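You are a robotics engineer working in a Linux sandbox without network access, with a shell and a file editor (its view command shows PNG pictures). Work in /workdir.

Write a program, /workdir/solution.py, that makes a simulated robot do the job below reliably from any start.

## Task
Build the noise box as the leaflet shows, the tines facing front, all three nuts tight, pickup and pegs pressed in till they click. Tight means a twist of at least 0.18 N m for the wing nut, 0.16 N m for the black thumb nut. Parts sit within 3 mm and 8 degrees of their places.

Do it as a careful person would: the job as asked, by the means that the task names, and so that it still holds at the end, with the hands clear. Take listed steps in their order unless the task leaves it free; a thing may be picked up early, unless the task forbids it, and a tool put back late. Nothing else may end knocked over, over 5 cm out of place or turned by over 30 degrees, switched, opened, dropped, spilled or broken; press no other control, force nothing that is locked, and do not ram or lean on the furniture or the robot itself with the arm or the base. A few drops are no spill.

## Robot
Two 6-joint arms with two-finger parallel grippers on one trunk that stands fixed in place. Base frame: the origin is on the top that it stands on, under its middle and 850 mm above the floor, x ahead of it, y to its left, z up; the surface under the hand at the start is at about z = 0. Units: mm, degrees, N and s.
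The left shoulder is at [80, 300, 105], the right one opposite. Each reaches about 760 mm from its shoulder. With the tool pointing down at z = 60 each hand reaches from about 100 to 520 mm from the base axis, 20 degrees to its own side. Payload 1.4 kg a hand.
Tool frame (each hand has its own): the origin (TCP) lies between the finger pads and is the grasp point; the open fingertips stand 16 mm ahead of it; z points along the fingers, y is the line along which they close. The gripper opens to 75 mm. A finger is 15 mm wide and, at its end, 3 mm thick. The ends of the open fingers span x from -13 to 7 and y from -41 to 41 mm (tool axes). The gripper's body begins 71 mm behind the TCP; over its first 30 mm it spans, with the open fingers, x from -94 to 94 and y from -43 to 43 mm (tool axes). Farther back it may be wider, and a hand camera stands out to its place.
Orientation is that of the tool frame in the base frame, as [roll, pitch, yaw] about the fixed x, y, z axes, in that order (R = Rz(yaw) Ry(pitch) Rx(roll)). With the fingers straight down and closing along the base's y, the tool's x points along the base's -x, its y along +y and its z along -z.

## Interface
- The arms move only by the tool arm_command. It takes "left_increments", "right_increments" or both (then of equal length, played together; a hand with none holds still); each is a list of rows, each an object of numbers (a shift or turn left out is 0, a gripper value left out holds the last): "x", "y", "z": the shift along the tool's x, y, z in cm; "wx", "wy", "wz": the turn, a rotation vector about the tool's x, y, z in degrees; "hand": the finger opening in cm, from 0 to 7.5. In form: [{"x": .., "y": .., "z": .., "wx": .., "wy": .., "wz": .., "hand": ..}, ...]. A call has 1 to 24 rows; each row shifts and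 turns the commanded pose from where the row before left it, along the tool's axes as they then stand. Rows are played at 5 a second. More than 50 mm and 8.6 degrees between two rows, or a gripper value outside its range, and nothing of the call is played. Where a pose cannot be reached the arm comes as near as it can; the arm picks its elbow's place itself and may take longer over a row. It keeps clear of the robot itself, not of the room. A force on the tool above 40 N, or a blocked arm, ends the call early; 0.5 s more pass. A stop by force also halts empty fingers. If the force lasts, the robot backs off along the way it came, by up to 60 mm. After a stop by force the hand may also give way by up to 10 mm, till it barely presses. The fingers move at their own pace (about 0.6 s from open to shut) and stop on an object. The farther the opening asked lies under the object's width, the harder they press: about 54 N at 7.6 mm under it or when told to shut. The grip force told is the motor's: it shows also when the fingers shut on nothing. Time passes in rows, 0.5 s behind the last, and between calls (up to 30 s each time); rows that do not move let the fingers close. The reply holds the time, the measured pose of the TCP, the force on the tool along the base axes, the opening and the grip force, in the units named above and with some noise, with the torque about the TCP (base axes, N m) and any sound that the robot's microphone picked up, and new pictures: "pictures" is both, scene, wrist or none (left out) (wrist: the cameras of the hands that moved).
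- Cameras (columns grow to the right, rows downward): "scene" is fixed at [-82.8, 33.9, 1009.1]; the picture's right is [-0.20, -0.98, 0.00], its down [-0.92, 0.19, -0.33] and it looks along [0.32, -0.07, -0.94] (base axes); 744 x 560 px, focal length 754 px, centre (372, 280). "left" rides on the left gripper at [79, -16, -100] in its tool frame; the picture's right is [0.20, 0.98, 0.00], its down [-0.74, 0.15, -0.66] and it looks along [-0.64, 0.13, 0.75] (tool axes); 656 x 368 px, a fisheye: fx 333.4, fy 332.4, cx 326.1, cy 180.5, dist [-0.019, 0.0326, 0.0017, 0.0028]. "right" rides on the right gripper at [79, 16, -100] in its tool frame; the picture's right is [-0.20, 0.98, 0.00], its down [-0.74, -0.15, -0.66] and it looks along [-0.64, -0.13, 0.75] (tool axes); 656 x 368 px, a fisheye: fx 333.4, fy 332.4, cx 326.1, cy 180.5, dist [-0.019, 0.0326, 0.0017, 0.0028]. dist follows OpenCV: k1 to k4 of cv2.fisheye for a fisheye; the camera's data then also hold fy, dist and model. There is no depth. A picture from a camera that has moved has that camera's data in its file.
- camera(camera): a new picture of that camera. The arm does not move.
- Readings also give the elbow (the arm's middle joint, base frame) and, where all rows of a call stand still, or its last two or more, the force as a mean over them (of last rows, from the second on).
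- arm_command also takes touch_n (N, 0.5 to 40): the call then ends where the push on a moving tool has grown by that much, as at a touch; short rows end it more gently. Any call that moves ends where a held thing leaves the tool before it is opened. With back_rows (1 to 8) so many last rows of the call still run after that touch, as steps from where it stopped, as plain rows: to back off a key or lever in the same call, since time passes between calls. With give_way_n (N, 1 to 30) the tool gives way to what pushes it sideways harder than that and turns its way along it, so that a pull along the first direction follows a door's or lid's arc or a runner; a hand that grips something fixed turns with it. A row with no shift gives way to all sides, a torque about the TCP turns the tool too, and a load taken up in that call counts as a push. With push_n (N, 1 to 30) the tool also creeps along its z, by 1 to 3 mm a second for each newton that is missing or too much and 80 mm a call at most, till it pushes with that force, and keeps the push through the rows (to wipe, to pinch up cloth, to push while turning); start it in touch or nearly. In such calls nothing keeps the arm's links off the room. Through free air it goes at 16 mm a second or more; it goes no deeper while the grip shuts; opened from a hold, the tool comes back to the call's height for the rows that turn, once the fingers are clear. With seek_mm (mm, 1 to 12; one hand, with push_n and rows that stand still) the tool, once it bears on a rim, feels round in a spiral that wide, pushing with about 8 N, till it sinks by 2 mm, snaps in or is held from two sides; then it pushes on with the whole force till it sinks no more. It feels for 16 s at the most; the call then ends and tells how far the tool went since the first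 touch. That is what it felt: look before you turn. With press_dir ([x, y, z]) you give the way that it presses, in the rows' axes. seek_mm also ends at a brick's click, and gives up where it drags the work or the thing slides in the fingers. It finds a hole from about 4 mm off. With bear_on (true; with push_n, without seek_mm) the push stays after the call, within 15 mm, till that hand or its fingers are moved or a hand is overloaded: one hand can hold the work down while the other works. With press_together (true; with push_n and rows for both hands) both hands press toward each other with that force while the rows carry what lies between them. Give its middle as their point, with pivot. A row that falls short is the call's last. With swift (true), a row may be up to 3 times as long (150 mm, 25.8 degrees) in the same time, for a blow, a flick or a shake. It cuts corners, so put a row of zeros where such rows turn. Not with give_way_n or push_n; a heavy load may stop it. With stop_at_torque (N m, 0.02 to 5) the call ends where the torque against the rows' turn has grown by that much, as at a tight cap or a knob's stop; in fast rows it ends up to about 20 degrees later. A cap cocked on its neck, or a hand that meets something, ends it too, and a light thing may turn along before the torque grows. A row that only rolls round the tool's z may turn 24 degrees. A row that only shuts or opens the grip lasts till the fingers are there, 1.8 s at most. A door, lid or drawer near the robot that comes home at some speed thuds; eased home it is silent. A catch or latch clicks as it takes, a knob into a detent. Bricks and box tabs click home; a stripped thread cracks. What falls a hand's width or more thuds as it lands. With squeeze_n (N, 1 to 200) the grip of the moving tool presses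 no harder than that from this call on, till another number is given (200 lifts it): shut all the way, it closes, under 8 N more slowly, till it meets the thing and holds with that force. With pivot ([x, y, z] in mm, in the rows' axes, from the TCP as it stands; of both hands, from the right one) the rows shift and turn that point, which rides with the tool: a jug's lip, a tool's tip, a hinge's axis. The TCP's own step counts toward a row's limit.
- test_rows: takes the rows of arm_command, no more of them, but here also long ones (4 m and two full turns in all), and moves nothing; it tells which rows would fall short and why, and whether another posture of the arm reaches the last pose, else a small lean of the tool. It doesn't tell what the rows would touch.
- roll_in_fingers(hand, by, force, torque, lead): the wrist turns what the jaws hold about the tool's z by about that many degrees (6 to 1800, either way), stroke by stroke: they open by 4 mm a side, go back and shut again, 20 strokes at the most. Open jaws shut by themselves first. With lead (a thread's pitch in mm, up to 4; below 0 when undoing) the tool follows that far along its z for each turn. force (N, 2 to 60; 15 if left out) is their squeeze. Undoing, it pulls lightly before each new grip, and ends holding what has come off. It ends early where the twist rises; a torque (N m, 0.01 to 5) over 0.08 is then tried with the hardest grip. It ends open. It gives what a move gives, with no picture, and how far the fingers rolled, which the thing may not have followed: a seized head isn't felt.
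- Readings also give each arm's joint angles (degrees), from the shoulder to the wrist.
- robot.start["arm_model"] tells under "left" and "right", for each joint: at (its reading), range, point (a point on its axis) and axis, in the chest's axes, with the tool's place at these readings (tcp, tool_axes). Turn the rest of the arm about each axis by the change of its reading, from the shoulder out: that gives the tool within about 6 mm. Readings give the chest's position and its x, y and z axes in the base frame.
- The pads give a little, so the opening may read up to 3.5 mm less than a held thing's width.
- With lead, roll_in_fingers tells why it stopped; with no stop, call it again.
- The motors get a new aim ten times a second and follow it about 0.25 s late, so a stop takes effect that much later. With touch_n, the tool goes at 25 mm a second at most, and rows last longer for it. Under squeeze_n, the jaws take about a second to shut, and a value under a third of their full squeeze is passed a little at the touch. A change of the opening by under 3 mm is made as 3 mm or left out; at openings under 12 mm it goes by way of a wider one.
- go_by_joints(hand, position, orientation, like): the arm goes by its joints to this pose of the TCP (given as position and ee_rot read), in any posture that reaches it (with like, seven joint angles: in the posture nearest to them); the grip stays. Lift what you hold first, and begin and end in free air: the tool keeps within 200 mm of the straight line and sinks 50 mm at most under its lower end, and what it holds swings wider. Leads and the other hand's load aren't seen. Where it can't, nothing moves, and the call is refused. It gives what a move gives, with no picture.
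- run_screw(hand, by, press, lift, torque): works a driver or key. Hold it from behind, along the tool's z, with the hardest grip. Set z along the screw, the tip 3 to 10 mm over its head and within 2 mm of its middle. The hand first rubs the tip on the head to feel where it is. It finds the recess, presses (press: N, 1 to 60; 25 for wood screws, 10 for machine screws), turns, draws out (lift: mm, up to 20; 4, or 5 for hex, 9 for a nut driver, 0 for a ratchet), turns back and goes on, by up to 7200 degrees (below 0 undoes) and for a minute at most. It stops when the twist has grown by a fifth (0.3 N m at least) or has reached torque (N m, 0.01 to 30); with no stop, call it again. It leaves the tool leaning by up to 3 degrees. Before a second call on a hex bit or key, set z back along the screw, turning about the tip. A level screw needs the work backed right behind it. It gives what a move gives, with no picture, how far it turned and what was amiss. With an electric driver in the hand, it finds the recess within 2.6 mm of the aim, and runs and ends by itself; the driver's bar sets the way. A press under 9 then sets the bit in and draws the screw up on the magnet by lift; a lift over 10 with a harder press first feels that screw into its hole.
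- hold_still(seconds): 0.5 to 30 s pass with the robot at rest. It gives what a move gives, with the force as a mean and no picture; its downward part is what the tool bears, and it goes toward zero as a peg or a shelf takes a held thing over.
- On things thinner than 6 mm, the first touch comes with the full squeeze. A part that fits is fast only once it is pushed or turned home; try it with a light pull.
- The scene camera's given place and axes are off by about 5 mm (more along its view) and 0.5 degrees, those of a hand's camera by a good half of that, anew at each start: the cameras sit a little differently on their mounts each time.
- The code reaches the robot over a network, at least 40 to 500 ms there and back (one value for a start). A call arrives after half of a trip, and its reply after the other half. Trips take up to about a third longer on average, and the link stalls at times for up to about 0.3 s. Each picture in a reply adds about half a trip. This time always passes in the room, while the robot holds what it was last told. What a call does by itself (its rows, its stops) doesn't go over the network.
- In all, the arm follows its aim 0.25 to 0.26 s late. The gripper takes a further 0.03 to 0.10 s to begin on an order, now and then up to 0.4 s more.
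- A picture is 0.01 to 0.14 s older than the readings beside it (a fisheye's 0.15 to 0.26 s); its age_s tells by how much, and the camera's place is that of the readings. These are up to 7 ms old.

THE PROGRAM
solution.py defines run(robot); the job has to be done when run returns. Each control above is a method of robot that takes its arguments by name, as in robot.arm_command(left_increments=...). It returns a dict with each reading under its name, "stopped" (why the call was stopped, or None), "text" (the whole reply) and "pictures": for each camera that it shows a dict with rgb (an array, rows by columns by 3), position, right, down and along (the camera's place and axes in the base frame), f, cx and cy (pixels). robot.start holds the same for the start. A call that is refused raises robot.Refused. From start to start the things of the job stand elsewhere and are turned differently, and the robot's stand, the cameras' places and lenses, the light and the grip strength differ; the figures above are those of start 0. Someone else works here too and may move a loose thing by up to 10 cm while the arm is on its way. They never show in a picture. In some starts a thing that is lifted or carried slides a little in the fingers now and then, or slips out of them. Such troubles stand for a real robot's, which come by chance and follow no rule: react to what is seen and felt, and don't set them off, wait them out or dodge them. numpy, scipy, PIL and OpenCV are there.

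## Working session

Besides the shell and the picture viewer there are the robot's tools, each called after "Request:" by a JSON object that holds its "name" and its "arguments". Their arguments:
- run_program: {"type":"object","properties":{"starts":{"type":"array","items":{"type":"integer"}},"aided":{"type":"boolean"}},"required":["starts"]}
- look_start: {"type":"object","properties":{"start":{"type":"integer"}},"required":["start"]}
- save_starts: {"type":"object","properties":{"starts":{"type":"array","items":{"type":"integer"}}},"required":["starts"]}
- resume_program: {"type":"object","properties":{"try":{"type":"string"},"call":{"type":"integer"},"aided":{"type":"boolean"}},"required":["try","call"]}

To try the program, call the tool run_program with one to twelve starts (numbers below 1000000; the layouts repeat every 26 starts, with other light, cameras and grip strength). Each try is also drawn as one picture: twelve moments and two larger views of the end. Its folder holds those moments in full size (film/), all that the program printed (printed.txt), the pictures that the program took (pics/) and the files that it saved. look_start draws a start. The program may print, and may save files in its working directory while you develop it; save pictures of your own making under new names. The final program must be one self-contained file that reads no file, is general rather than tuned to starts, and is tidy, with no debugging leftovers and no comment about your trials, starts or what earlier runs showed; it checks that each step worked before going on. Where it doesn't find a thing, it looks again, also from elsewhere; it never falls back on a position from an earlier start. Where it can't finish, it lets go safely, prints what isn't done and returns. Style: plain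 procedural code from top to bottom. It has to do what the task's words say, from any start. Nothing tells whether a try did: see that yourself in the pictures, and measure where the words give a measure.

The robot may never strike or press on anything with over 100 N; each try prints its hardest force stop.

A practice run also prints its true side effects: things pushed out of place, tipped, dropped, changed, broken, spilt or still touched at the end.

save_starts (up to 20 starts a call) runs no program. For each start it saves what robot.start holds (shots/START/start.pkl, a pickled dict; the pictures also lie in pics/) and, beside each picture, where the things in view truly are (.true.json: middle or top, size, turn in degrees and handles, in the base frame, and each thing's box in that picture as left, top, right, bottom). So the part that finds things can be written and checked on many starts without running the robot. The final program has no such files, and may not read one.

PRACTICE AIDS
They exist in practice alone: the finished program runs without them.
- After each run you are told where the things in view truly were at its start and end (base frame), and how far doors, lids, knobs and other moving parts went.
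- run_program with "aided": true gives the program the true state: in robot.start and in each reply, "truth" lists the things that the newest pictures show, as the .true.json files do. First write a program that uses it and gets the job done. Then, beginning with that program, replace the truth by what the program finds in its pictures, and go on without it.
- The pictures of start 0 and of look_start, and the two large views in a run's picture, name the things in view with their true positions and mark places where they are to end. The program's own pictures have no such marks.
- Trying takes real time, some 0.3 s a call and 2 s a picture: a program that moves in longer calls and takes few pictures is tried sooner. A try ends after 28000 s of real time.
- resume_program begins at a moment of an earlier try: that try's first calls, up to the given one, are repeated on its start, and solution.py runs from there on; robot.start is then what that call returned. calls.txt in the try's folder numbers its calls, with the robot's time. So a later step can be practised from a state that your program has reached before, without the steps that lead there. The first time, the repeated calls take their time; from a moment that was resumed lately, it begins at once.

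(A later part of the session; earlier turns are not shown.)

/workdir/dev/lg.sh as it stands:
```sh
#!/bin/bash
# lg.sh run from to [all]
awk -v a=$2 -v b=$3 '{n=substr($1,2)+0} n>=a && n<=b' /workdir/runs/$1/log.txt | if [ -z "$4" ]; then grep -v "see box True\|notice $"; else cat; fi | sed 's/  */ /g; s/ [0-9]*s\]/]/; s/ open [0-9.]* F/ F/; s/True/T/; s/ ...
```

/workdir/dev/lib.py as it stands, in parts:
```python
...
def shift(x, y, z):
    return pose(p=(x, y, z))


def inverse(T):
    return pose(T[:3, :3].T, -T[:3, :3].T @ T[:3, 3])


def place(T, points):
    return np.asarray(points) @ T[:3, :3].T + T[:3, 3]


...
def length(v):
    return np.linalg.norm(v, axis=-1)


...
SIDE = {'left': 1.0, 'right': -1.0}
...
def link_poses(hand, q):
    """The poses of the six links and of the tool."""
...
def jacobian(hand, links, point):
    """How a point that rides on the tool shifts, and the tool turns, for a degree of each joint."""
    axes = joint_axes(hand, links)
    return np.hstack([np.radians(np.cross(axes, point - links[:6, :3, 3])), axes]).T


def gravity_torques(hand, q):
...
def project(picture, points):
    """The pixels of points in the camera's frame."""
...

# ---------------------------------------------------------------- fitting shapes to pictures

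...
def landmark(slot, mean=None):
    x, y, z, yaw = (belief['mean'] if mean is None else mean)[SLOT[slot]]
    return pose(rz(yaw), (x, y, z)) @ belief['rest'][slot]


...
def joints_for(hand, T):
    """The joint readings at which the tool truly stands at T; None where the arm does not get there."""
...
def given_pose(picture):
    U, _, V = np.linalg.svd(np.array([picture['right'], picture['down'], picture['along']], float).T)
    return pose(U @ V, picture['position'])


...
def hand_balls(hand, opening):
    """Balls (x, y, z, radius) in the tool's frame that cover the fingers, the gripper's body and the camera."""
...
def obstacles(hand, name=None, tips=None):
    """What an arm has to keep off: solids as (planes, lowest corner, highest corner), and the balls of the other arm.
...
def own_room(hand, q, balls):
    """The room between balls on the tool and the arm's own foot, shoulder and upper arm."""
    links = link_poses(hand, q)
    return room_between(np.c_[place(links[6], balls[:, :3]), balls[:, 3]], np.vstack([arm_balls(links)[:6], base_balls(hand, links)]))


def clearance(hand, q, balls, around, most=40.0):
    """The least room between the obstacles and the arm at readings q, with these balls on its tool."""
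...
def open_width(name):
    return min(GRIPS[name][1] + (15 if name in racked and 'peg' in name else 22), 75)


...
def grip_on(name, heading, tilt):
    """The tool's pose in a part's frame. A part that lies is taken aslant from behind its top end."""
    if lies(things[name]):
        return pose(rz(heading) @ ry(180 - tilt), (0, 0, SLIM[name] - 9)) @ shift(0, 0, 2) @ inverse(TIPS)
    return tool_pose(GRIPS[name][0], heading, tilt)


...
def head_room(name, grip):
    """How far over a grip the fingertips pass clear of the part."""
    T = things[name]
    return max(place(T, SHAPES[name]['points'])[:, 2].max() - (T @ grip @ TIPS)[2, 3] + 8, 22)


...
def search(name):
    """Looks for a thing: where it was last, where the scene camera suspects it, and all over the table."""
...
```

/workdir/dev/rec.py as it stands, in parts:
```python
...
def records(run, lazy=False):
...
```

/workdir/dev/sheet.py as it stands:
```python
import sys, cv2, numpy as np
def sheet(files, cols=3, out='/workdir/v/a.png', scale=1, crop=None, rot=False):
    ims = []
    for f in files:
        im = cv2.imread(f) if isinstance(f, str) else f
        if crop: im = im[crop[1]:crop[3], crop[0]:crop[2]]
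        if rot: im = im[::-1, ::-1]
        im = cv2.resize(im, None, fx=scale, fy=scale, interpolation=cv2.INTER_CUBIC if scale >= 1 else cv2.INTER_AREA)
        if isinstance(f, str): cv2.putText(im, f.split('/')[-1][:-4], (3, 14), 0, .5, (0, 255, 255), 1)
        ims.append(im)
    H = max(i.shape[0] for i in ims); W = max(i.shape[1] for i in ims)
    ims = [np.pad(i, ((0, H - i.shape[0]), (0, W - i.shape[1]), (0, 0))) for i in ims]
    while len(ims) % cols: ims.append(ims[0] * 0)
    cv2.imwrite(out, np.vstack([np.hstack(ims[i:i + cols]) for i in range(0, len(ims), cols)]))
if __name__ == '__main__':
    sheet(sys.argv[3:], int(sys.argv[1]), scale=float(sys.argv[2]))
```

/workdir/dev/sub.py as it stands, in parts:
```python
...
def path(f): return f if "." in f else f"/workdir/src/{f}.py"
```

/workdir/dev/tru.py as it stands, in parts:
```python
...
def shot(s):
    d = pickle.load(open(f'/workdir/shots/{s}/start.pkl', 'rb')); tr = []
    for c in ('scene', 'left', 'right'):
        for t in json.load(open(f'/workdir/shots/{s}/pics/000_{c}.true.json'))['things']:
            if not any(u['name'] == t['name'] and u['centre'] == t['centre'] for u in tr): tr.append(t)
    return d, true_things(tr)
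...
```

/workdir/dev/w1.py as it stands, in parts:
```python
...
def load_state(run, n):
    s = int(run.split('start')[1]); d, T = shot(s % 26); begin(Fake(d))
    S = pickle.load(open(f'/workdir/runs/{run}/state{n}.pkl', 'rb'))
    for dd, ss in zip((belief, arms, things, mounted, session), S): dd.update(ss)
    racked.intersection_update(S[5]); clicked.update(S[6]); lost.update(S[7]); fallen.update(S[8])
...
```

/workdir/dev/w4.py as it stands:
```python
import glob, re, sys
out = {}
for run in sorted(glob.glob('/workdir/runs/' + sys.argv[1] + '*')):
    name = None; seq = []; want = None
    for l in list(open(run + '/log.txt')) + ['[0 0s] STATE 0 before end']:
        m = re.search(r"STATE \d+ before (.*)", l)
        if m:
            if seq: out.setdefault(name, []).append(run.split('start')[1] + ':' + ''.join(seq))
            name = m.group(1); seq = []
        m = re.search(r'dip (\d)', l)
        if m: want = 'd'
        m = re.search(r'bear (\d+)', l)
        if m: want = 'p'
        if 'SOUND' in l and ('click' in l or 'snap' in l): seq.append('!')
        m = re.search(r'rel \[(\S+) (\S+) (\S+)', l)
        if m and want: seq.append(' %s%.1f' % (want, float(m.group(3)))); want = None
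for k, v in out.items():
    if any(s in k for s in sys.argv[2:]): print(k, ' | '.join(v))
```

View /workdir/runs/027_start73/film.png

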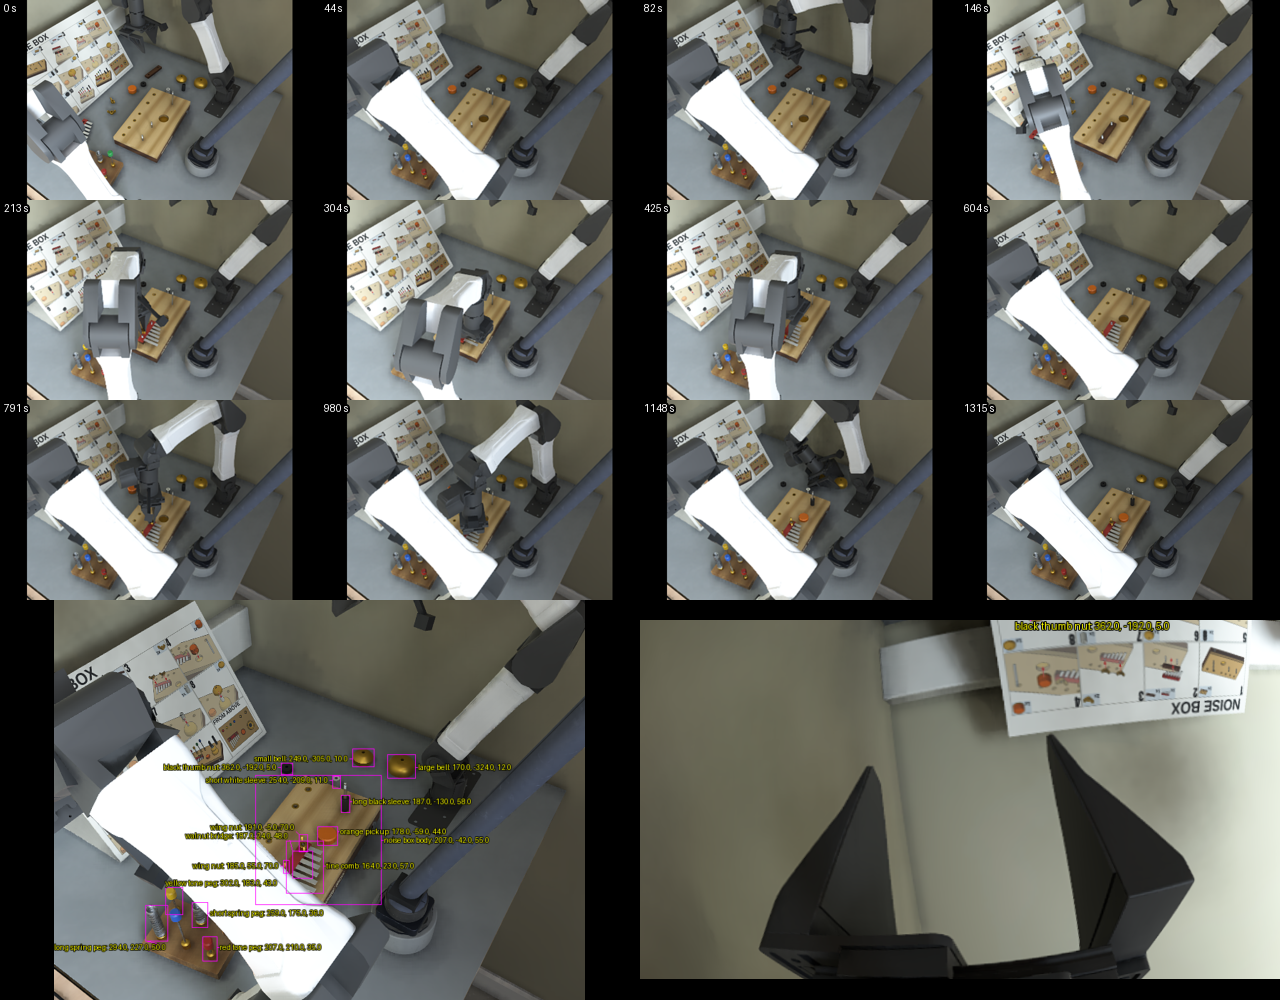

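```bash
cd /workdir/dev; cat > w6.py <<'E'
from w1 import *
load_state(sys.argv[1], int(sys.argv[2])); name = sys.argv[3]; hand = sys.argv[4]
print(things[name][:3, 3].round(), landmark('box')[:3, 3].round())
tips = place(grip_on(name, 0, 0), TIPS[:3, 3]); around = obstacles(hand, name, place(things[name], tips)); wide = hand_balls(hand, open_width(name)); rise = head_room(name, grip_on(name, 0, 0)) + 3
for h in range(0, 360, 15):
    out = []
    for tilt in (-32, -24, -16, -8, 0, 8, 16):
        T = things[name] @ grip_on(name, h, tilt); path = [joints_for(hand, shift(0, 0, z) @ T) for z in (-4, 0, rise / 2, rise)]
        if any(q is None for q in path): out.append('      --      '); continue
        own = min(own_room(hand, q, wide) for q in path[1:]); o = lib.own_room; lib.own_room = lambda *a: 99
        wall = min(clearance(hand, q, wide, (around[0][-5:], around[1]), 30) for q in path[1:]); rest = min(clearance(hand, q, wide, (around[0][:-5], around[1]), 30) for q in path[1:]); lib.own_room = o
        out.append('%4.0f:%3.0f%3.0f%3.0f' % (path[1][5], own, wall, rest))
    if any(':' in x for x in out): print('%3d' % h, '|'.join(out))
E
python3 w6.py 027_start73 452 'large bell' right
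```

```text
[ 156. -326.    0.] [197. -44.  43.]
  0   -5:  4 30  8|  -6: -9 30 16|  -7:-20 30 23|  -8:-31 30 30| -10:-44 30 30| -12:-47 30 30| -15:-49 30 30
 15  -10: -0 30 19| -12:-11 30 25| -14:-19 30 30| -17:-25 30 30| -20:-30 30 30| -24:-26 30 30| -30:-25 30 30
 30  -16: -1 30  5| -18: -7 30 12| -22:-10 30 21| -26:-10 30 28| -31: -9 30 30| -37: -6 30 30| -46:-11 29 30
 45  -21:  1 30 -0| -25:  0 30  7| -29:  3 30 15| -35:  3 30 21| -42: -6 30 27| -50:-15 24 30| -62:-23 14 30
 60  -26:  6 30 -2| -31:  1 30  4| -37: -6 30 10| -44:-12 30 15| -53:-18 18 20| -64:-22  4 23| -78:-23 -8 27
 75  -32:-10 30  2| -38:-14 30  9| -45:-17 30 12| -54:-19 23 14| -65:-19  6 15| -78:-20-10 18| -93:-20-24 20
 90  -36:-21 30  8| -44:-21 24 15| -53:-22 13 15| -65:-23 16 15| -78:-24 -2 16| -93:-23-18 17|-109:-22-32 17
105  -40:-30 16  3| -50:-31-10 17| -62:-32-16 18| -76:-33  4 18| -93:-33 -4 17|-109:-32-19 17|      --      
120  -42:-40-24  4| -55:-39-50 18| -71:-42-47 19| -90:-40-10 19|-109:-41  0 18|      --      |      --      
135  -41:-53-62 17| -57:-52-92 23| -81:-54-79 25|-108:-51-11 25|      --      |      --      |      --      
195   42:-52 -8 30|  59:-54  8 30|  83:-54 11 30| 109:-49 13 30|      --      |      --      |      --      
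210   44:-38-42 30|  56:-38-21 30|  72:-41 -7 30|  92:-41 -3 30| 111:-42  3 30|      --      |      --      
225   42:-29-72 30|  51:-30-47 30|  63:-31-21 30|  78:-32-12 30|  94:-33 -5 30| 111:-33  4 30|      --      
240   38:-30-91 30|  46:-30-66 30|  55:-26-38 30|  66:-21-19 30|  80:-22 -7 30|  95:-23  6 29| 110:-22 18 27
255   33:-20-81 23|  39:-17-78 23|  47:-15-48 23|  56:-16-18 23|  67:-18 -5 21|  80:-19  9 20|  95:-19 25 19
270   28: -3-86 19|  33: -1-82 19|  39: -6-51 18|  46:-12-21 18|  55:-17  2 17|  66:-21 17 17|  79:-22 30 16
285   23: 11-82 18|  26: 11-76 18|  31: 10-48 17|  36:  2-18 17|  43: -7 -5 17|  52:-16  9 18|  63:-24 25 18
300   17: 22-86 13|  20: 20-62 13|  23: 18-37 14|  27: 18-19 14|  32:  9 -7 15|  39: -2  6 17|  48:-11 18 17
315   12: 25-60  4|  14: 18-41  8|  16: 14-20 11|  18: 10-12 14|  22:  5 -5 16|  26: -0  4 19|  32: -4 14 22
330    6: 17-27 -2|   7:  7-13  4|   8: -1 -7 10|  10: -7 -3 16|  11:-14  3 21|  13:-18  9 25|  16:-23 16 29
345    1:  9  8  0|   1: -3  9  8|   1:-13 11 15|   1:-23 13 23|   1:-35 16 29|   1:-36 19 30|   1:-40 23 30
```

```bash
cd /workdir/dev; cat > w7.py <<'E'
from tru import *
from sheet import sheet
ims = []
for s in range(26):
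    d, T = shot(s); p = d['pictures']['scene']; C = given_pose(p); im = np.ascontiguousarray(p['rgb'][:, :, ::-1]); im = (255 * (im / 255.) ** .6).astype(np.uint8)
    # rectify the table plane, x 0..320, y -520..-360
    X, Y = np.meshgrid(np.arange(320, 0, -2.), np.arange(-360, -520, -.8), indexing='ij')
    uv = project(p, place(inverse(C), np.stack([X, Y, 0 * X], -1))).astype(np.float32)
    t = cv2.remap(im, uv[..., 0], uv[..., 1], cv2.INTER_LINEAR); t[::8, int(84 / .8)] = (0, 0, 255); t[1::8, int(84 / .8)] = (0, 0, 255); cv2.putText(t, str(s), (2, 12), 0, .45, (0, 255, 255)); ims.append(t)
sheet(ims, 7)
E
python3 w7.py
```

```text
(no output)
```

View /workdir/v/a.png

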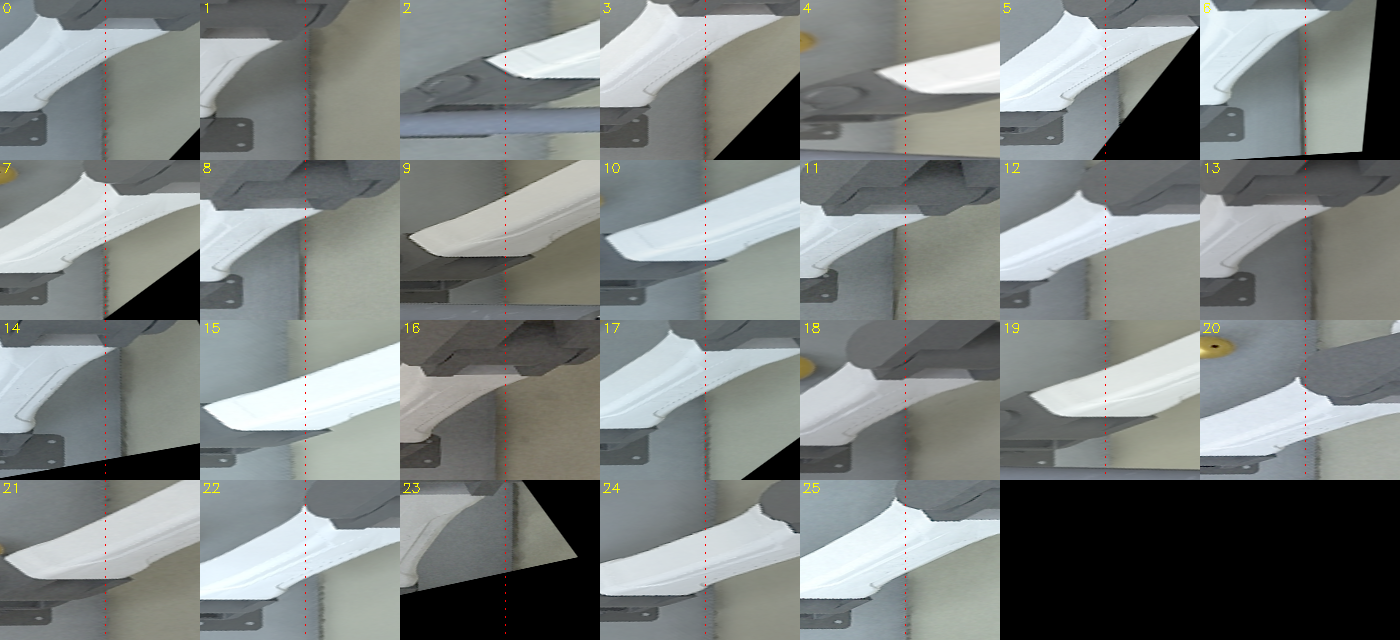

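```bash
cd /workdir; n=$(grep "before green" runs/027_start67/log.txt | sed 's/^\[\([0-9]*\).*/\1/'); bash dev/lg.sh 027_start67 $n 1100 | grep -v "load T\|settle T\|bear\|dip" | cut -c1-170 | head -64
```

```text
[829] mounted yellow peg T 0.87/1.82 73 z -0.2 yaw 44
[829] STATE 829 before green peg
[829] PLAN green peg ('left', 'tilt 16')
[832] travel left T [83.3 142.5 152.9]
[833] see green peg False 0.37/0.60 32 [0.1 -0.4 0.3 0 0 0]
[836] travel left T [56.5 173.7 139.6]
[838] notice leaflet [520.9 2.0 0] moved 13; stand [133.7 138.1 0] new
[838] PLAN green peg ('left', 'tilt 16')
[842] travel left T [86.0 143.1 150.8]
[843] see green peg False 0.32/0.59 28 [-1.0 0.7 0.1 0 0 0]
[847] travel left T [59.4 169.6 137.5]
[849] notice stand [134.2 138.1 0] new
[849] PLAN green peg ('left', 'tilt 16')
[852] travel left T [82.3 140.3 150.7]
[853] see green peg T 0.58/1.14 53 [-0.1 1.8 0.2 0 0 0]
[855] see green peg False 0.44/0.98 50 [0.3 0.6 0 0 -0.1 0]
[855] TROUBLE the green peg is no longer in its place
[858] travel left T [286.5 297.1 352.4]
[859] PLAN green peg ('left', 'tilt 16')
[862] travel left T [102.3 143.5 153.7]
[863] see box False 0.49/0.77 76 [-0.1 -0.3 -0.4 -0.1 0.1 0.1]
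[863] see green peg False 0.43/1.01 30 [0.5 0.1 -0.4 -0.1 0 0]
[867] travel left T [60.7 169.7 139.1]
[869] notice leaflet [523.7 -5.1 0] moved 10; stand [135.1 137.7 0] new
[869] PLAN green peg ('left', 'tilt 16')
[872] travel left T [79.0 137.3 149.4]
[873] notice leaflet [526.9 3.4 0] moved 9
[873] see green peg T 0.68/1.24 55 [-1.2 2.1 -0.3 0 0.1 0]
[875] see green peg T 0.55/1.13 58 [-0.6 1.0 -0.7 0 0.1 0]
[876] glide T [0.6 2.8 -1.8 0.4 -0.1 -0.1]
[877] see green peg T 0.58/1.16 71 [-0.4 0.8 -0.7 -0.2 0.2 0]
[880] see green peg T 0.58/1.23 71 [-0.2 0.8 -0.6 -0.1 0.1 0]
[883] glide T [0.6 -0.5 -0.6 0 0 0.2]
[884] turn 315
[885] travel left T [348.1 12.6 146.9]
[897] SOUND heard: snap F [1.0 -1.5 -0.1] [0.4 -0.5 -0.4]
[901] mounted green peg T 0.99/1.98 68 z -1.3 yaw -44
[901] STATE 901 before blue peg
[901] PLAN blue peg ('right', 'tilt 16')
[902] travel left T [285.0 297.4 356.9]
[905] travel right T [142.7 155.8 172.1]
[906] notice leaflet [515.2 12.7 0] moved 15
[906] see blue peg False 0.31/0.51 17 [-0.1 -0.5 0.2 0 0 0]
[908] travel right T [275.5 -303.8 341.2]
[910] travel left T [55.4 174.0 139.1]
[912] notice leaflet [514.9 -0.3 0] moved 13; stand [134.3 136.8 0] new
[912] PLAN blue peg ('left', 'tilt 16')
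[915] travel left T [143.2 160.2 166.5]
[916] see blue peg False 0.25/0.19 24 [0.1 -0.9 0.2 0 0 0]
[919] travel left T [57.2 171.1 139.5]
[921] notice stand [134.2 136.9 0] new
[921] PLAN blue peg ('left', 'tilt 16')
[924] travel left T [146.6 159.9 165.9]
[925] notice leaflet [511.2 0.4 0] moved 8
[925] see blue peg False 0.41/0.40 28 [-0.6 -0.3 -0.1 0 0 0]
[928] travel left T [55.8 166.7 139.7]
[930] notice stand [134.5 137.0 0] new
[930] PLAN blue peg ('left', 'tilt 16')
[933] travel left T [143.2 158.6 166.8]
[934] see blue peg False 0.25/0.20 19 [0 -0.4 0.2 0 0 0]
[937] travel left T [54.9 169.0 140.7]
[939] notice stand [134.8 136.9 0] new
[939] PLAN blue peg ('right', 'tilt 16')
[940] travel left T [287.0 295.6 349.7]
```

```bash
cd /workdir/dev; grep -n "stand" ../runs/027_start67/log.txt | head -8 | cut -c1-160; grep "PLAN.*peg" ../runs/027_start67/log.txt | head -3; python3 show.py 027_start67 3 500 833w 838wq 843 906 916 925w
```

```text
48:[55 124s]   notice stand [133.7 138.6 -0.0] new
676:[838 1921s]   notice leaflet [520.9 2.0 -0.0] moved 13; stand [133.7 138.1 -0.0] new
684:[849 1945s]   notice stand [134.2 138.1 -0.0] new
702:[869 1991s]   notice leaflet [523.7 -5.1 -0.0] moved 10; stand [135.1 137.7 -0.0] new
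753:[912 2077s]   notice leaflet [514.9 -0.3 -0.0] moved 13; stand [134.3 136.8 -0.0] new
761:[921 2093s]   notice stand [134.2 136.9 -0.0] new
769:[930 2114s]   notice stand [134.5 137.0 -0.0] new
777:[939 2130s]   notice stand [134.8 136.9 -0.0] new
[767 1785s] PLAN red peg ('left', 'tilt 24')
[801 1853s] PLAN yellow peg ('left', 'tilt 8')
[829 1903s] PLAN green peg ('left', 'tilt 16')
```

View /workdir/v/a.png

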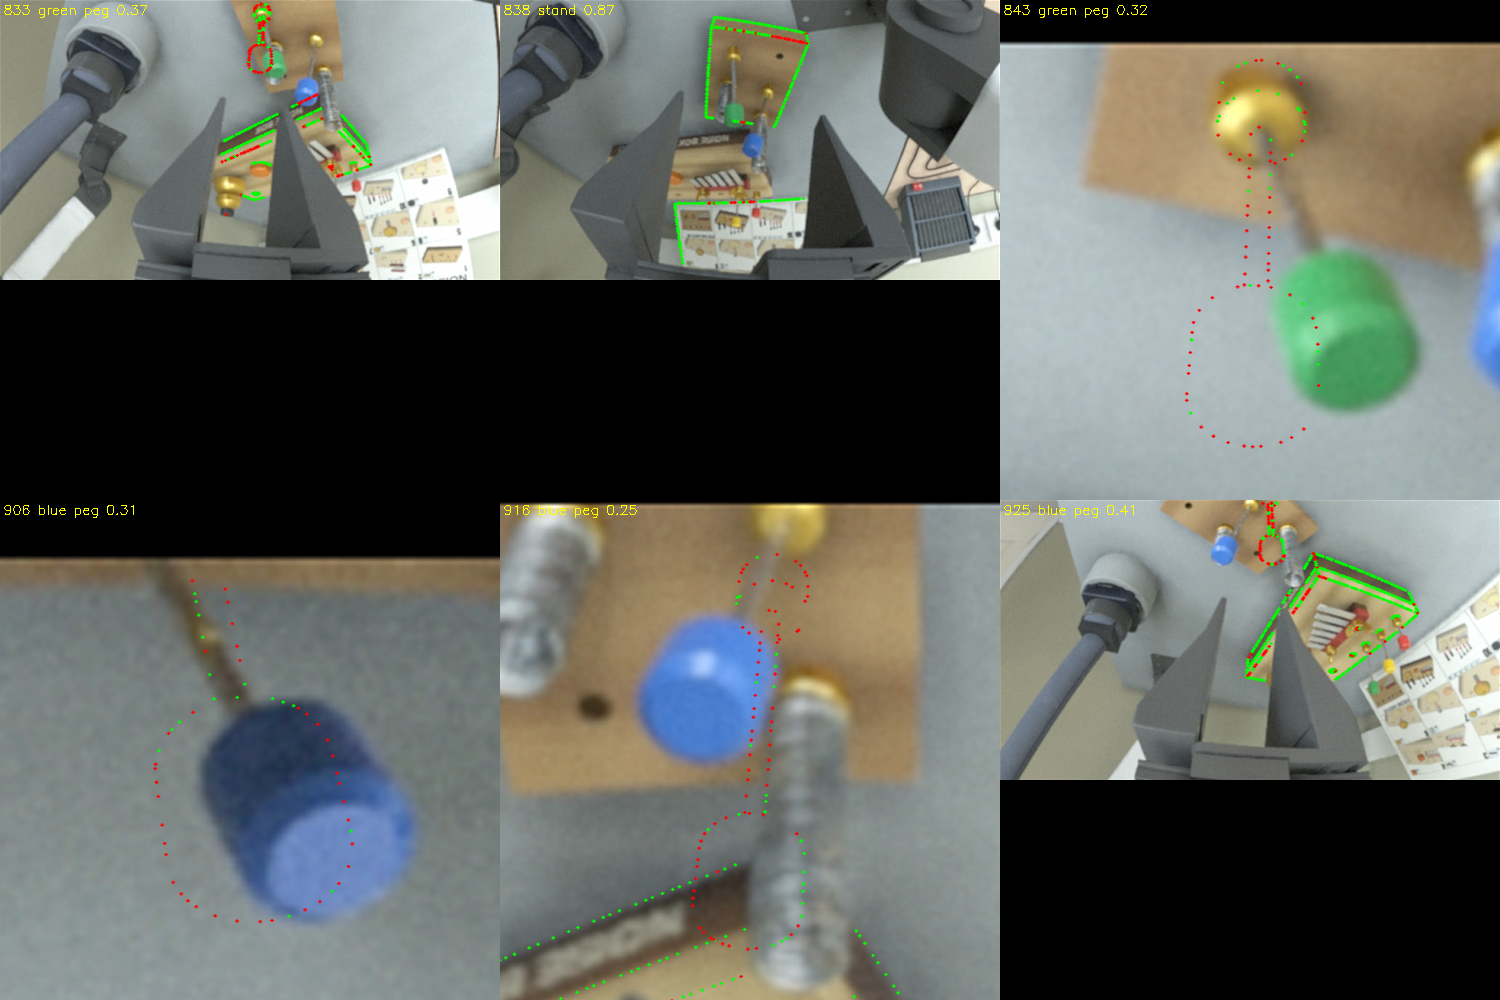

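```bash
cd /workdir; bash dev/lg.sh 027_start76 104 122 | cut -c1-135; echo; n=$(grep "before left wing" runs/027_start65/log.txt | sed 's/^\[\([0-9]*\).*/\1/'); bash dev/lg.sh 027_start65 $n $((n+75)) | cut -c1-135 | head -40; cd dev; python3 w4.py 027 nut sleeve bell comb bridge
```

```text
[104] mounted comb T 0.94/1.83 601 z -0.5 yaw 0
[104] STATE 104 before left wing nut
[104] PLAN left wing nut ('right', 'tilt 8')
[106] travel left T [287.4 302.8 355.9]
[109] travel right T [443.0 -86.4 75.1]
[110] notice white sleeve [404.5 -119.0 0] moved 12
[110] see left wing nut T 0.85/1.62 74 [-0.2 0 0.2 0 0 0.2]
[112] see left wing nut T 0.79/1.61 88 [-0.5 0.1 0.5 0 0 -0.1]
[112] settle T 0 [-0.3 -0.3 -2.7 -0.3 0.2 0.2]
[113] glide T [-1.2 -0.9 -4.3 -0.3 0.5 0.2]
[114] see left wing nut T 0.89/1.70 104 [-0.7 0 0.5 0 0 -0.1]
[115] STOP stopped in row 4 (right hand): the force on the tool passed its limit at 40 N (the reading
[116] settle T 2 [-0.1 0 0.3 0.1 -0.3 0.2]
[117] see left wing nut T 0.82/1.57 95 [-0.2 0.4 0.3 0 0 0]
[120] glide T [0.8 0.3 6.2 0.3 -0.5 0]
[121] load T 0.77/1.42 71 [-0.1 -0.1 0 0 0.2 0.2] rel [91.7 224.8 -44.2 -1.0 0.4 131.3] F [0.6 0.6 -1.1]
[121] turn 165
[122] travel right T [275.7 82.6 100.7]

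[106] mounted comb T 0.93/1.78 586 z -0.8 yaw -0
[106] STATE 106 before left wing nut
[106] PLAN left wing nut ('right', 'tilt 0')
[108] travel left T [274.9 298.1 345.7]
[111] travel right T [378.0 -139.7 75.7]
[112] notice small bell [321.0 -274.2 0] moved 7
[112] see left wing nut T 0.69/1.58 57 [0.1 0 -0.2 0 0.1 0.1]
[114] see left wing nut T 0.79/1.56 82 [0.2 -0.3 -0.7 0 0.1 0.5]
[114] settle T 0 [-1.0 0.9 -2.3 -0.4 0 0.5]
[115] glide T [-0.9 0.2 -2.4 -0.4 0.2 0.3]
[116] see left wing nut T 0.80/1.63 93 [0.7 -0.4 -1.5 -0.2 0.2 0.1]
[118] settle T 2 [-0.1 -0.2 0.7 0.1 -0.3 -0.5]
[119] see left wing nut T 0.77/1.52 91 [0.1 0.3 -0.2 0.1 0.1 -0.3]
[122] glide T [0.4 0.2 5.4 0.2 -0.6 0]
[123] load T 0.69/1.39 62 [0.1 0 -0.1 0 0.8 -0.3] rel [188.1 204.9 -43.5 -1.4 0.7 100.7] F [1.3 0.7 -0.9]
[123] turn 255
[125] travel right T [199.7 76.1 101.4]
[126] load T 0.75/1.26 68 [-0.1 0 0 0 0 -0.1] rel [1.0 1.8 22.0 -0.2 -0.2 -0.7] F [-0.9 -0.2 -0.9]
[127] settle T 1 [0 0.3 1.8 1.6 0 1.9]
[128] load T 0.69/1.17 63 [-0.1 0 0 0 0 0] rel [-0.3 -0.7 13.6 0.1 0.5 -1.9] F [-0.5 0 0.6]
[131] settle T 3 [0.1 -0.1 -0.6 1.1 0.1 2.4]
[132] load T 0.69/1.19 63 [-0.1 0 0 0 0.1 0] rel [0 -0.4 13.0 0.2 0.5 -2.4] F [-0.6 1.4 0.3]
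[133] dip 14.5 T
[134] load T 0.63/1.12 58 [0 0.1 0 -0.1 0 0] rel [-0.8 0.2 6.9 1.0 0.7 -2.5] F [-0.7 -3.3 4.2]
[135] dip -8.6 T
[136] load T 0.72/1.17 67 [0 0.1 0 0 0.1 0] rel [-0.9 -0.1 13.8 0 0.7 -2.6] F [0 0.3 -0.1]
[137] settle T 1 [-0.1 0.1 -0.2 1.2 0.1 2.0]
[138] load T 0.73/1.21 68 [0 0 0 0 0.2 0] rel [0.1 -0.5 12.7 0.1 0.6 -2.0] F [-1.0 -2.0 -1.2]
[139] dip 14.2 T
[140] load T 0.70/1.18 66 [-0.1 0 0 0 0 0] rel [-0.6 0.3 6.9 1.2 0.7 -2.1] F [-1.3 -4.3 5.0]
[141] dip -8.6 T
[142] load T 0.78/1.26 75 [-0.1 0 0 0 -0.1 0] rel [-0.8 0 13.5 0.2 0.5 -2.2] F [0.9 1.4 -0.6]
[143] settle T 1 [0 0.2 0 1.2 -0.1 1.6]
[144] load T 0.76/1.30 73 [-0.1 0 0 0 0 0] rel [0.2 -0.3 12.4 0.3 0.2 -1.7] F [0.9 1.5 -0.2]
[145] dip 13.9 T
[146] load T 0.71/1.15 68 [-0.1 0 0 0 0.1 0] rel [-0.4 0.4 6.7 1.2 0.5 -1.8] F [-2.0 -4.0 4.9]
[147] dip -8.8 T
[148] load T 0.64/1.18 61 [-0.1 0 0 0 -0.1 0] rel [-0.7 -0.2 15.2 0 0.2 -1.9] F [1.1 1.4 -0.5]
[149] settle T 1 [0 -0.4 -0.8 1.1 0 1.3]
[150] load T 0.76/1.25 71 [-0.1 0 0 0 -0.1 0] rel [-1.2 -0.7 13.3 0.2 0.3 -1.4] F [0.8 -0.5 -0.5]
bridge 16: d13.3 | 17: d14.4 | 56: d15.3 | 6: d14.8 | 63: d15.9 | 65: d28.8 d18.2 | 67: d17.6 | 72: d16.0 | 73: d14.8 | 75: d17.0 | 76: d15.3
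comb 16: d4.9 | 17: d5.1 | 56: d5.2 | 6: d6.2 | 63: d5.9 | 65: d6.9 | 67: d4.4 | 72: d4.4 | 73: d4.8 | 76: d5.1
left wing nut 16: d5.6 | 17: d5.6 | 56: d5.0 | 6: d5.4 | 63: d5.2 | 65: d6.9 d6.9 d6.7 d6.8 d6.4 | 67: d5.0 | 72: d5.8 | 73: d5.2 | 76: d4.7
right wing nut 16: d4.9 | 17: d4.2 | 56: d5.1 | 6: d4.4 | 63: d6.1 | 65: d7.9 d7.8 d7.7 d7.7 d9.9 d7.6 d9.7 d7.2 d7.1 d7.0 d7.1 d9.1 d7.1 d7.0 d5.3 | 67: d5.8 | 72: d7.4 d9.7 d9.8 d7.4 d9.7 d7.3 d7.1 d6.9 d6.7 | 73: d5.2 | 76: d5.1
black sleeve 16: d57.0 | 17: d65.3 d64.4 d64.7 d63.5 d70.8 d67.1 d66.4 d68.5 d66.8 d66.0 d64.3 d65.9 d66.2 d66.1 d56.4 | 56: d56.9 | 6: d57.2 | 63: d56.8 | 65: d58.0 | 67: d58.3 | 72: d57.6 | 73: d57.1 | 76: d56.4
large bell 16: d25.5 | 17: d25.6 | 56: d26.7 | 6: d26.2 | 63: d26.3 | 65: d27.9 | 67: d24.6 | 72: d25.8 | 76: d25.5
white sleeve 16: d24.0 | 17: d23.3 | 56: d24.5 | 6: d24.4 | 63: d23.9 | 65: d25.0 | 67: d23.9 | 72: d23.0 | 76: d23.4
small bell 16: d1.1 | 17: d1.0 | 56: d0.9 | 6: d0.7 | 63: d1.8 | 65: d0.7 | 67: d2.0 | 72: d2.1 | 76: d0.4
thumb nut 16: d4.8 | 17: d5.0 | 56: d4.9 | 6: d4.3 | 63: d5.5 | 65: d6.3 | 67: d5.1 | 72: d5.5 | 76: d5.6
```

```bash
cd /workdir; bash dev/lg.sh 027_start17 494 575 | grep -v "settle T\|dip -" | cut -c1-125 | sed 's/ F \[.*//' | head -42; cd dev; python3 show.py 027_start17 4 330 503 510 514 518 524 531 538 545 2>&1 | tail -3; python3 - <<'E'
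from rec import *
R = [r for r in records('027_start76') if 'refused' not in r[2]]
for n in (113, 115): print(R[n][2]['right_position'], R[n][2]['right_wrist_force'], R[n][2]['right_joint angles'], [{k: round(v, 2) for k, v in r.items()} for r in R[n][1]['right_increments']] if n == 115 else '')
E
```

```text
[495] travel right T [156.8 -225.1 86.7]
[496] notice black sleeve [154.5 -233.2 0] moved 19
[496] PLAN black sleeve ('right', 'tilt -24')
[498] travel right T [161.6 -235.6 86.1]
[499] see black sleeve T 0.68/1.35 49 [-0.1 0.1 1.0 0 0.1 0]
[501] see black sleeve T 0.68/1.36 60 [-0.2 0.4 1.5 0 0.1 0]
[502] glide T [1.2 -0.1 1.0 -0.1 -0.4 -0.2]
[503] see black sleeve T 0.66/1.16 65 [-0.9 0.5 1.8 0 0.1 0]
[505] see black sleeve T 0.63/1.12 62 [-0.2 0.2 1.5 0 0.1 0]
[508] glide T [-2.6 -0.6 -0.7 -0.1 0.6 0]
[509] load T 0.60/1.09 49 [-0.1 0 0.1 0.1 0.4 0] SLID 0.72/1.51 65 [4.4 -1.2 5.0 -3.2 -9.5 -0.1] rel [129.1 23.6 -13.4 7.1 -9
[509] turn 60
[510] travel right T [173.0 -109.7 144.8]
[511] load T 0.63/1.36 57 [0 0 0 0 0 0] rel [-1.9 -2.0 77.5 -0.5 0.6 -0.2]
[513] load T 0.64/1.37 58 [0 0 0 0 0 0] rel [0.9 0.2 74.9 2.2 -1.3 2.6]
[516] load T 0.62/1.32 56 [0 0 0 0 0 0] rel [-0.4 -0.7 71.7 2.5 -0.8 5.0]
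[518] load T 0.67/1.38 61 [0 0 0 0 0 0] rel [0 -0.2 71.5 1.8 -0.7 4.0]
[519] dip 14.5 T
[520] load T 0.63/1.33 56 [0 0 0 0 0 0] rel [-5.0 2.3 65.3 -2.8 3.7 3.4]
[520] felt [5.5 65.3]
[522] load T 0.63/1.34 56 [0 0 0 0 0 0] rel [-5.5 1.4 75.6 0.7 2.5 3.6]
[524] load T 0.63/1.35 57 [0 0 0 0 0 0] rel [1.1 -0.3 76.5 2.6 -1.3 3.8]
[527] load T 0.59/1.29 53 [0 0 0 0 0.1 0] rel [0.4 0.1 71.6 1.4 -0.7 4.3]
[529] load T 0.64/1.35 58 [0 0 0 0 0 0] rel [-0.1 -0.3 71.3 1.7 -0.6 5.1]
[530] dip 14.3 T
[531] load T 0.63/1.31 56 [0 0 0 0 0 0] rel [-5.3 2.4 64.4 -2.7 3.7 4.6]
[531] felt [5.8 64.4]
[533] load T 0.63/1.35 56 [0 0 0 0 0 0] rel [-5.7 1.5 76.2 1.4 2.3 4.9]
[535] load T 0.59/1.31 53 [0 0 0 0 0 0] rel [1.3 -1.2 77.0 2.8 -1.8 4.5]
[537] load T 0.62/1.33 56 [0 0 0 0 0 0] rel [-1.0 -0.9 74.8 2.6 -0.5 5.7]
[540] load T 0.62/1.33 56 [0 0 0 0 0 0] rel [0.1 0.1 71.3 2.1 -0.4 6.2]
[541] dip 14.3 T
[542] load T 0.58/1.29 52 [0 0 0 0 0 0] rel [-5.0 3.0 64.7 -2.2 4.1 5.5]
[542] felt [5.8 64.7]
[544] load T 0.59/1.33 53 [0 0 0 0 0 0] rel [-5.3 2.2 75.7 1.5 2.8 5.6]
[546] load T 0.61/1.33 55 [0 0 0 0 0 0] rel [0.1 0.2 78.5 3.7 -0.7 5.7]
[549] load T 0.62/1.33 56 [0 0 0 0 0 0] rel [-1.5 -0.4 73.4 1.6 0.4 0.8]
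[552] load T 0.61/1.33 55 [0 0 0 0 0 0] rel [-1.0 -0.2 72.1 1.6 -0.7 0.6]
[553] dip 15.1 T
[554] load T 0.58/1.28 52 [0 0 0 0 0 0] rel [-5.3 2.2 63.5 -2.9 3.0 0.3]
[554] felt [5.8 63.5]
[556] load T 0.64/1.34 57 [0 0 0 0 0 0] rel [-5.7 1.4 76.6 1.6 1.5 0.5]
no fit at 514
no fit at 538
no fit at 545
[446.0, -95.4, 22.8] [-1.8, -1.1, -0.4] [27.2, 44.9, 0.0, 64.8, 64.9, 90.9, 10.3] 
[445.3, -97.0, 16.4] [1.6, -0.2, 3.8] [27.1, 45.8, 0.0, 64.7, 65.0, 90.8, 10.3] [{'x': -0.17, 'y': 0.04, 'z': -0.4, 'wx': -0.13, 'wy': -0.6, 'wz': 0.2}, {'x': 0.87, 'y': -0.12, 'z': 2.62, 'wx': 0.66, 'wy': 3.66, 'wz': -0.06}, {'x': -0.56, 'y': 0.07, 'z': -2.07, 'wx': -0.52, 'wy': -2.85, 'wz': 0.04}, {'x': 0.0, 'y': 0.0, 'z': 0.0, 'wx': 0.0, 'wy': 0.0, 'wz': 0.0}]
```

View /workdir/v/a.png

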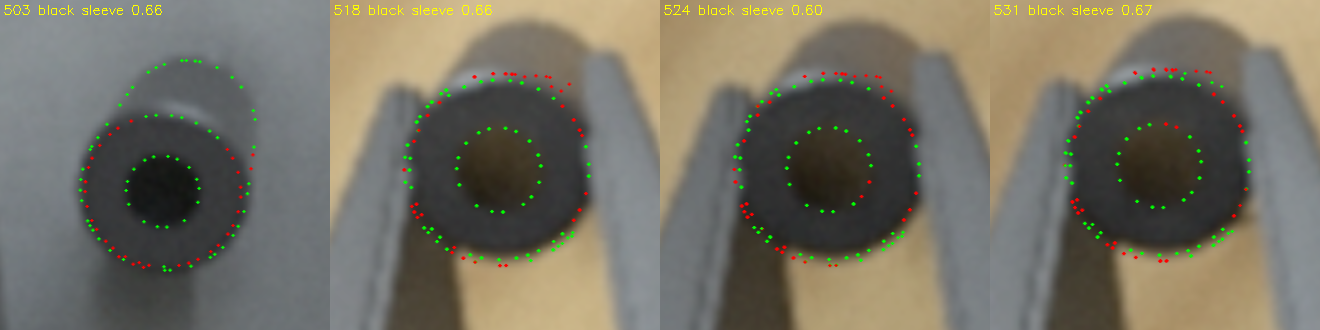

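```bash
cd /workdir/dev; cat > w8.py <<'E'
from tru import *
from rec import records
import glob, re
rows = []
for run in sorted(glob.glob('/workdir/runs/027_*')):
    run = run.split('/')[-1]; L = open(f'/workdir/runs/{run}/log.txt').read().split('\n'); R = [r for r in records(run) if 'refused' not in r[2]]
    for i, l in enumerate(L):
        m = re.search(r"\[(\d+) .*PLAN (.*) \('(\w+)'", l)
        g = m and next((x for x in L[i + 1:i + 16] if 'glide' in x or 'PLAN' in x), None)
        if not g or 'PLAN' in g: continue
        hand = m.group(3); n = int(g.split()[0][1:]); d = R[n][2]; q = np.array(d[hand + '_joint angles'])[[0, 1, 3, 4, 5, 6]]
        k = n - 1
        while hand + '_position' not in R[k][2]: k -= 1
        q0 = np.array(R[k][2][hand + '_joint angles'])[[0, 1, 3, 4, 5, 6]]
        e = np.array(g.split('[')[2].strip(']').split(), float); links = link_poses(hand, q); dq = np.linalg.solve(jacobian(hand, links, links[6, :3, 3]), e)
        rows.append(np.r_[length(links[6, :2, 3] - (60, 300 * SIDE[hand])), gravity_torques(hand, q)[1:3], e[2], (q - q0)[1:4], dq[1:4]])
rows = np.array(rows)
for lo in range(80, 500, 60):
    k = (rows[:, 0] >= lo) & (rows[:, 0] < lo + 60)
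    if k.any(): print(lo, k.sum(), rows[k, 1:].mean(0), 'sd', rows[k][:, [3, 7, 8, 9]].std(0))
E
python3 w8.py
```

```text
80 15 [ 2.22  4.4  -0.64  1.93  3.8  -5.45 -0.22  0.13 -0.24] sd [1.96 0.34 0.38 0.52]
140 33 [ 2.24  5.22  0.25  1.12  4.91 -5.77 -0.27  0.09  0.01] sd [1.08 0.28 0.19 0.19]
200 33 [ 4.14  5.25  0.03  1.18  5.83 -6.96 -0.1   0.08 -0.01] sd [0.9  0.23 0.17 0.19]
260 17 [ 6.59  5.03 -0.87  1.16  3.48 -4.78  0.07  0.11 -0.03] sd [0.94 0.19 0.27 0.21]
320 24 [ 8.32  5.09 -1.1   1.13  3.64 -4.75  0.21 -0.03  0.05] sd [1.26 0.24 0.21 0.21]
380 20 [ 9.93  5.18 -2.6   0.81  3.31 -4.25  0.42 -0.07  0.13] sd [0.96 0.16 0.25 0.19]
440 12 [11.51  5.28 -0.98  0.12  4.63 -4.36  0.11  0.04 -0.33] sd [3.13 0.45 0.61 0.55]
```

```bash
cd /workdir; t() { n=$(grep "TROUBLE $2" runs/027_start$1/log.txt | head -1 | sed 's/^\[\([0-9]*\).*/\1/'); echo "== $1"; bash dev/lg.sh 027_start$1 $((n-$3)) $((n+$4)) | cut -c1-128 | sed 's/ F \[.*//'; }; t 63 "there is no way" 6 10; t 56 "the white" 6 8; t 65 "the fingers missed" 14 14;  t 17 "the way to" 9 0; t 16 "the long spring is not seen in" 22 14 | tail -18
```

```text
== 63
[631] dip 14.1 T
[632] load T 0.84/1.27 74 [0 0 0 0 -0.3 0] rel [-0.2 0 5.5 1.9 1.9 -2.3]
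[634] turned right 168 False 2 Tz 0.02 box [186.9 -26.8 0 2.9]
[637] travel right False [128.4 -91.5 172.6]
[637] TROUBLE there is no way to the thumb nut
[642] travel right T [280.1 -293.9 350.0]
[645] travel left T [129.2 -55.8 190.2]
[647] mounted thumb nut T 0.86/1.63 57 z 5.5 yaw 55
== 56
[515] dip 14.2 T
[516] load T 0.86/0.89 51 [0 0 0 0 0 0] rel [-0.6 -0.2 24.5 -1.6 2.7 2.2]
[517] glide T [0.5 0.6 -3.8 -0.2 0.1 0.3]
[518] load T 0.80/0.80 32 [-0.1 -0.1 0 -0.1 0.1 0] rel [-0.6 -0.4 0.7 0.1 -0.1 -0.2]
[521] mounted white sleeve False 0.60/0.87 35 z 0.7 yaw 105
[521] TROUBLE the white sleeve is not seen on its seat
[525] travel right T [279.8 -303.7 341.3]
[528] travel right T [187.2 -148.9 165.0]
== 65
[259] settle T 3 [-0.2 -0.5 0.5 -0.4 0.8 -1.0]
[262] turned right 179 False 2 Tz 0.05 box [197.9 -19.1 0 -0.2]
[266] mounted left wing nut T 0.76/1.34 90 z -0.1 yaw -126
[272] settle False 6 [-0.1 1.6 1.4 0.1 0.7 -1.6]
[273] TROUBLE the fingers missed the left wing nut
[279] travel right T [279.1 -293.9 343.8]
[281] travel left T [185.2 89.0 160.1]
[283] mounted left wing nut T 0.74/1.45 58 z 0.6 yaw -122
[285] travel left T [275.2 300.0 345.7]
== 17
[689] travel right T [298.8 -289.8 371.1]
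[689] PLAN black sleeve ('left', 'tilt 32')
[693] travel left T [162.6 -228.3 92.0]
[694] see black sleeve T 0.93/1.67 70 [1.1 1.2 1.5 0 0.1 0]
[696] TROUBLE the way to the black sleeve is blocked
== 16
[1218] settle False 8 [-14.0 18.3 -13.9 3.8 1.3 -0.4]
[1219] load T 0.57/1.14 54 [0.1 -0.1 0 -0.1 0 0] rel [16.8 17.3 30.2 2.4 -4.1 0.4]
[1227] settle False 8 [-12.5 16.0 -7.0 2.9 0.5 0.5]
[1228] load T 0.51/1.07 48 [-0.1 -0.3 0 -0.3 0.2 0] rel [13.7 14.7 22.2 1.0 -2.9 -0.5]
[1236] settle False 8 [-12.5 16.7 -8.4 2.9 0.3 -0.1]
[1237] load T 0.46/1.02 44 [0.3 0.3 0.1 0.2 -0.3 0] rel [15.0 15.7 24.2 1.4 -3.5 0.1]
[1238] dip 22.2 T
[1239] load False 0.43/1.06 37 [0.1 0.1 0.1 0 0 0] SLID 0.68/1.09 58 [1.8 2.0 -0.7 0.3 -0.4 0.1] rel [15.3 16.0 5.5 0.3 -2.4 0.2
[1239] TROUBLE the long spring is not seen in the fingers
[1241] travel left T [259.4 280.8 86.4]
[1243] settle T 2 [0.4 -0.2 -0.9 0 -1.4 1.1]
[1244] glide T [2.8 -0.5 -7.7 0.1 0.1 0.2]
[1247] travel left T [274.0 294.7 338.6]
[1248] PLAN long spring ('left', 'tilt 24')
[1251] travel left T [258.4 281.5 135.9]
[1252] see long spring False 0.09/0.20 12 [-0.5 0.5 0.1 0 0 0]
```

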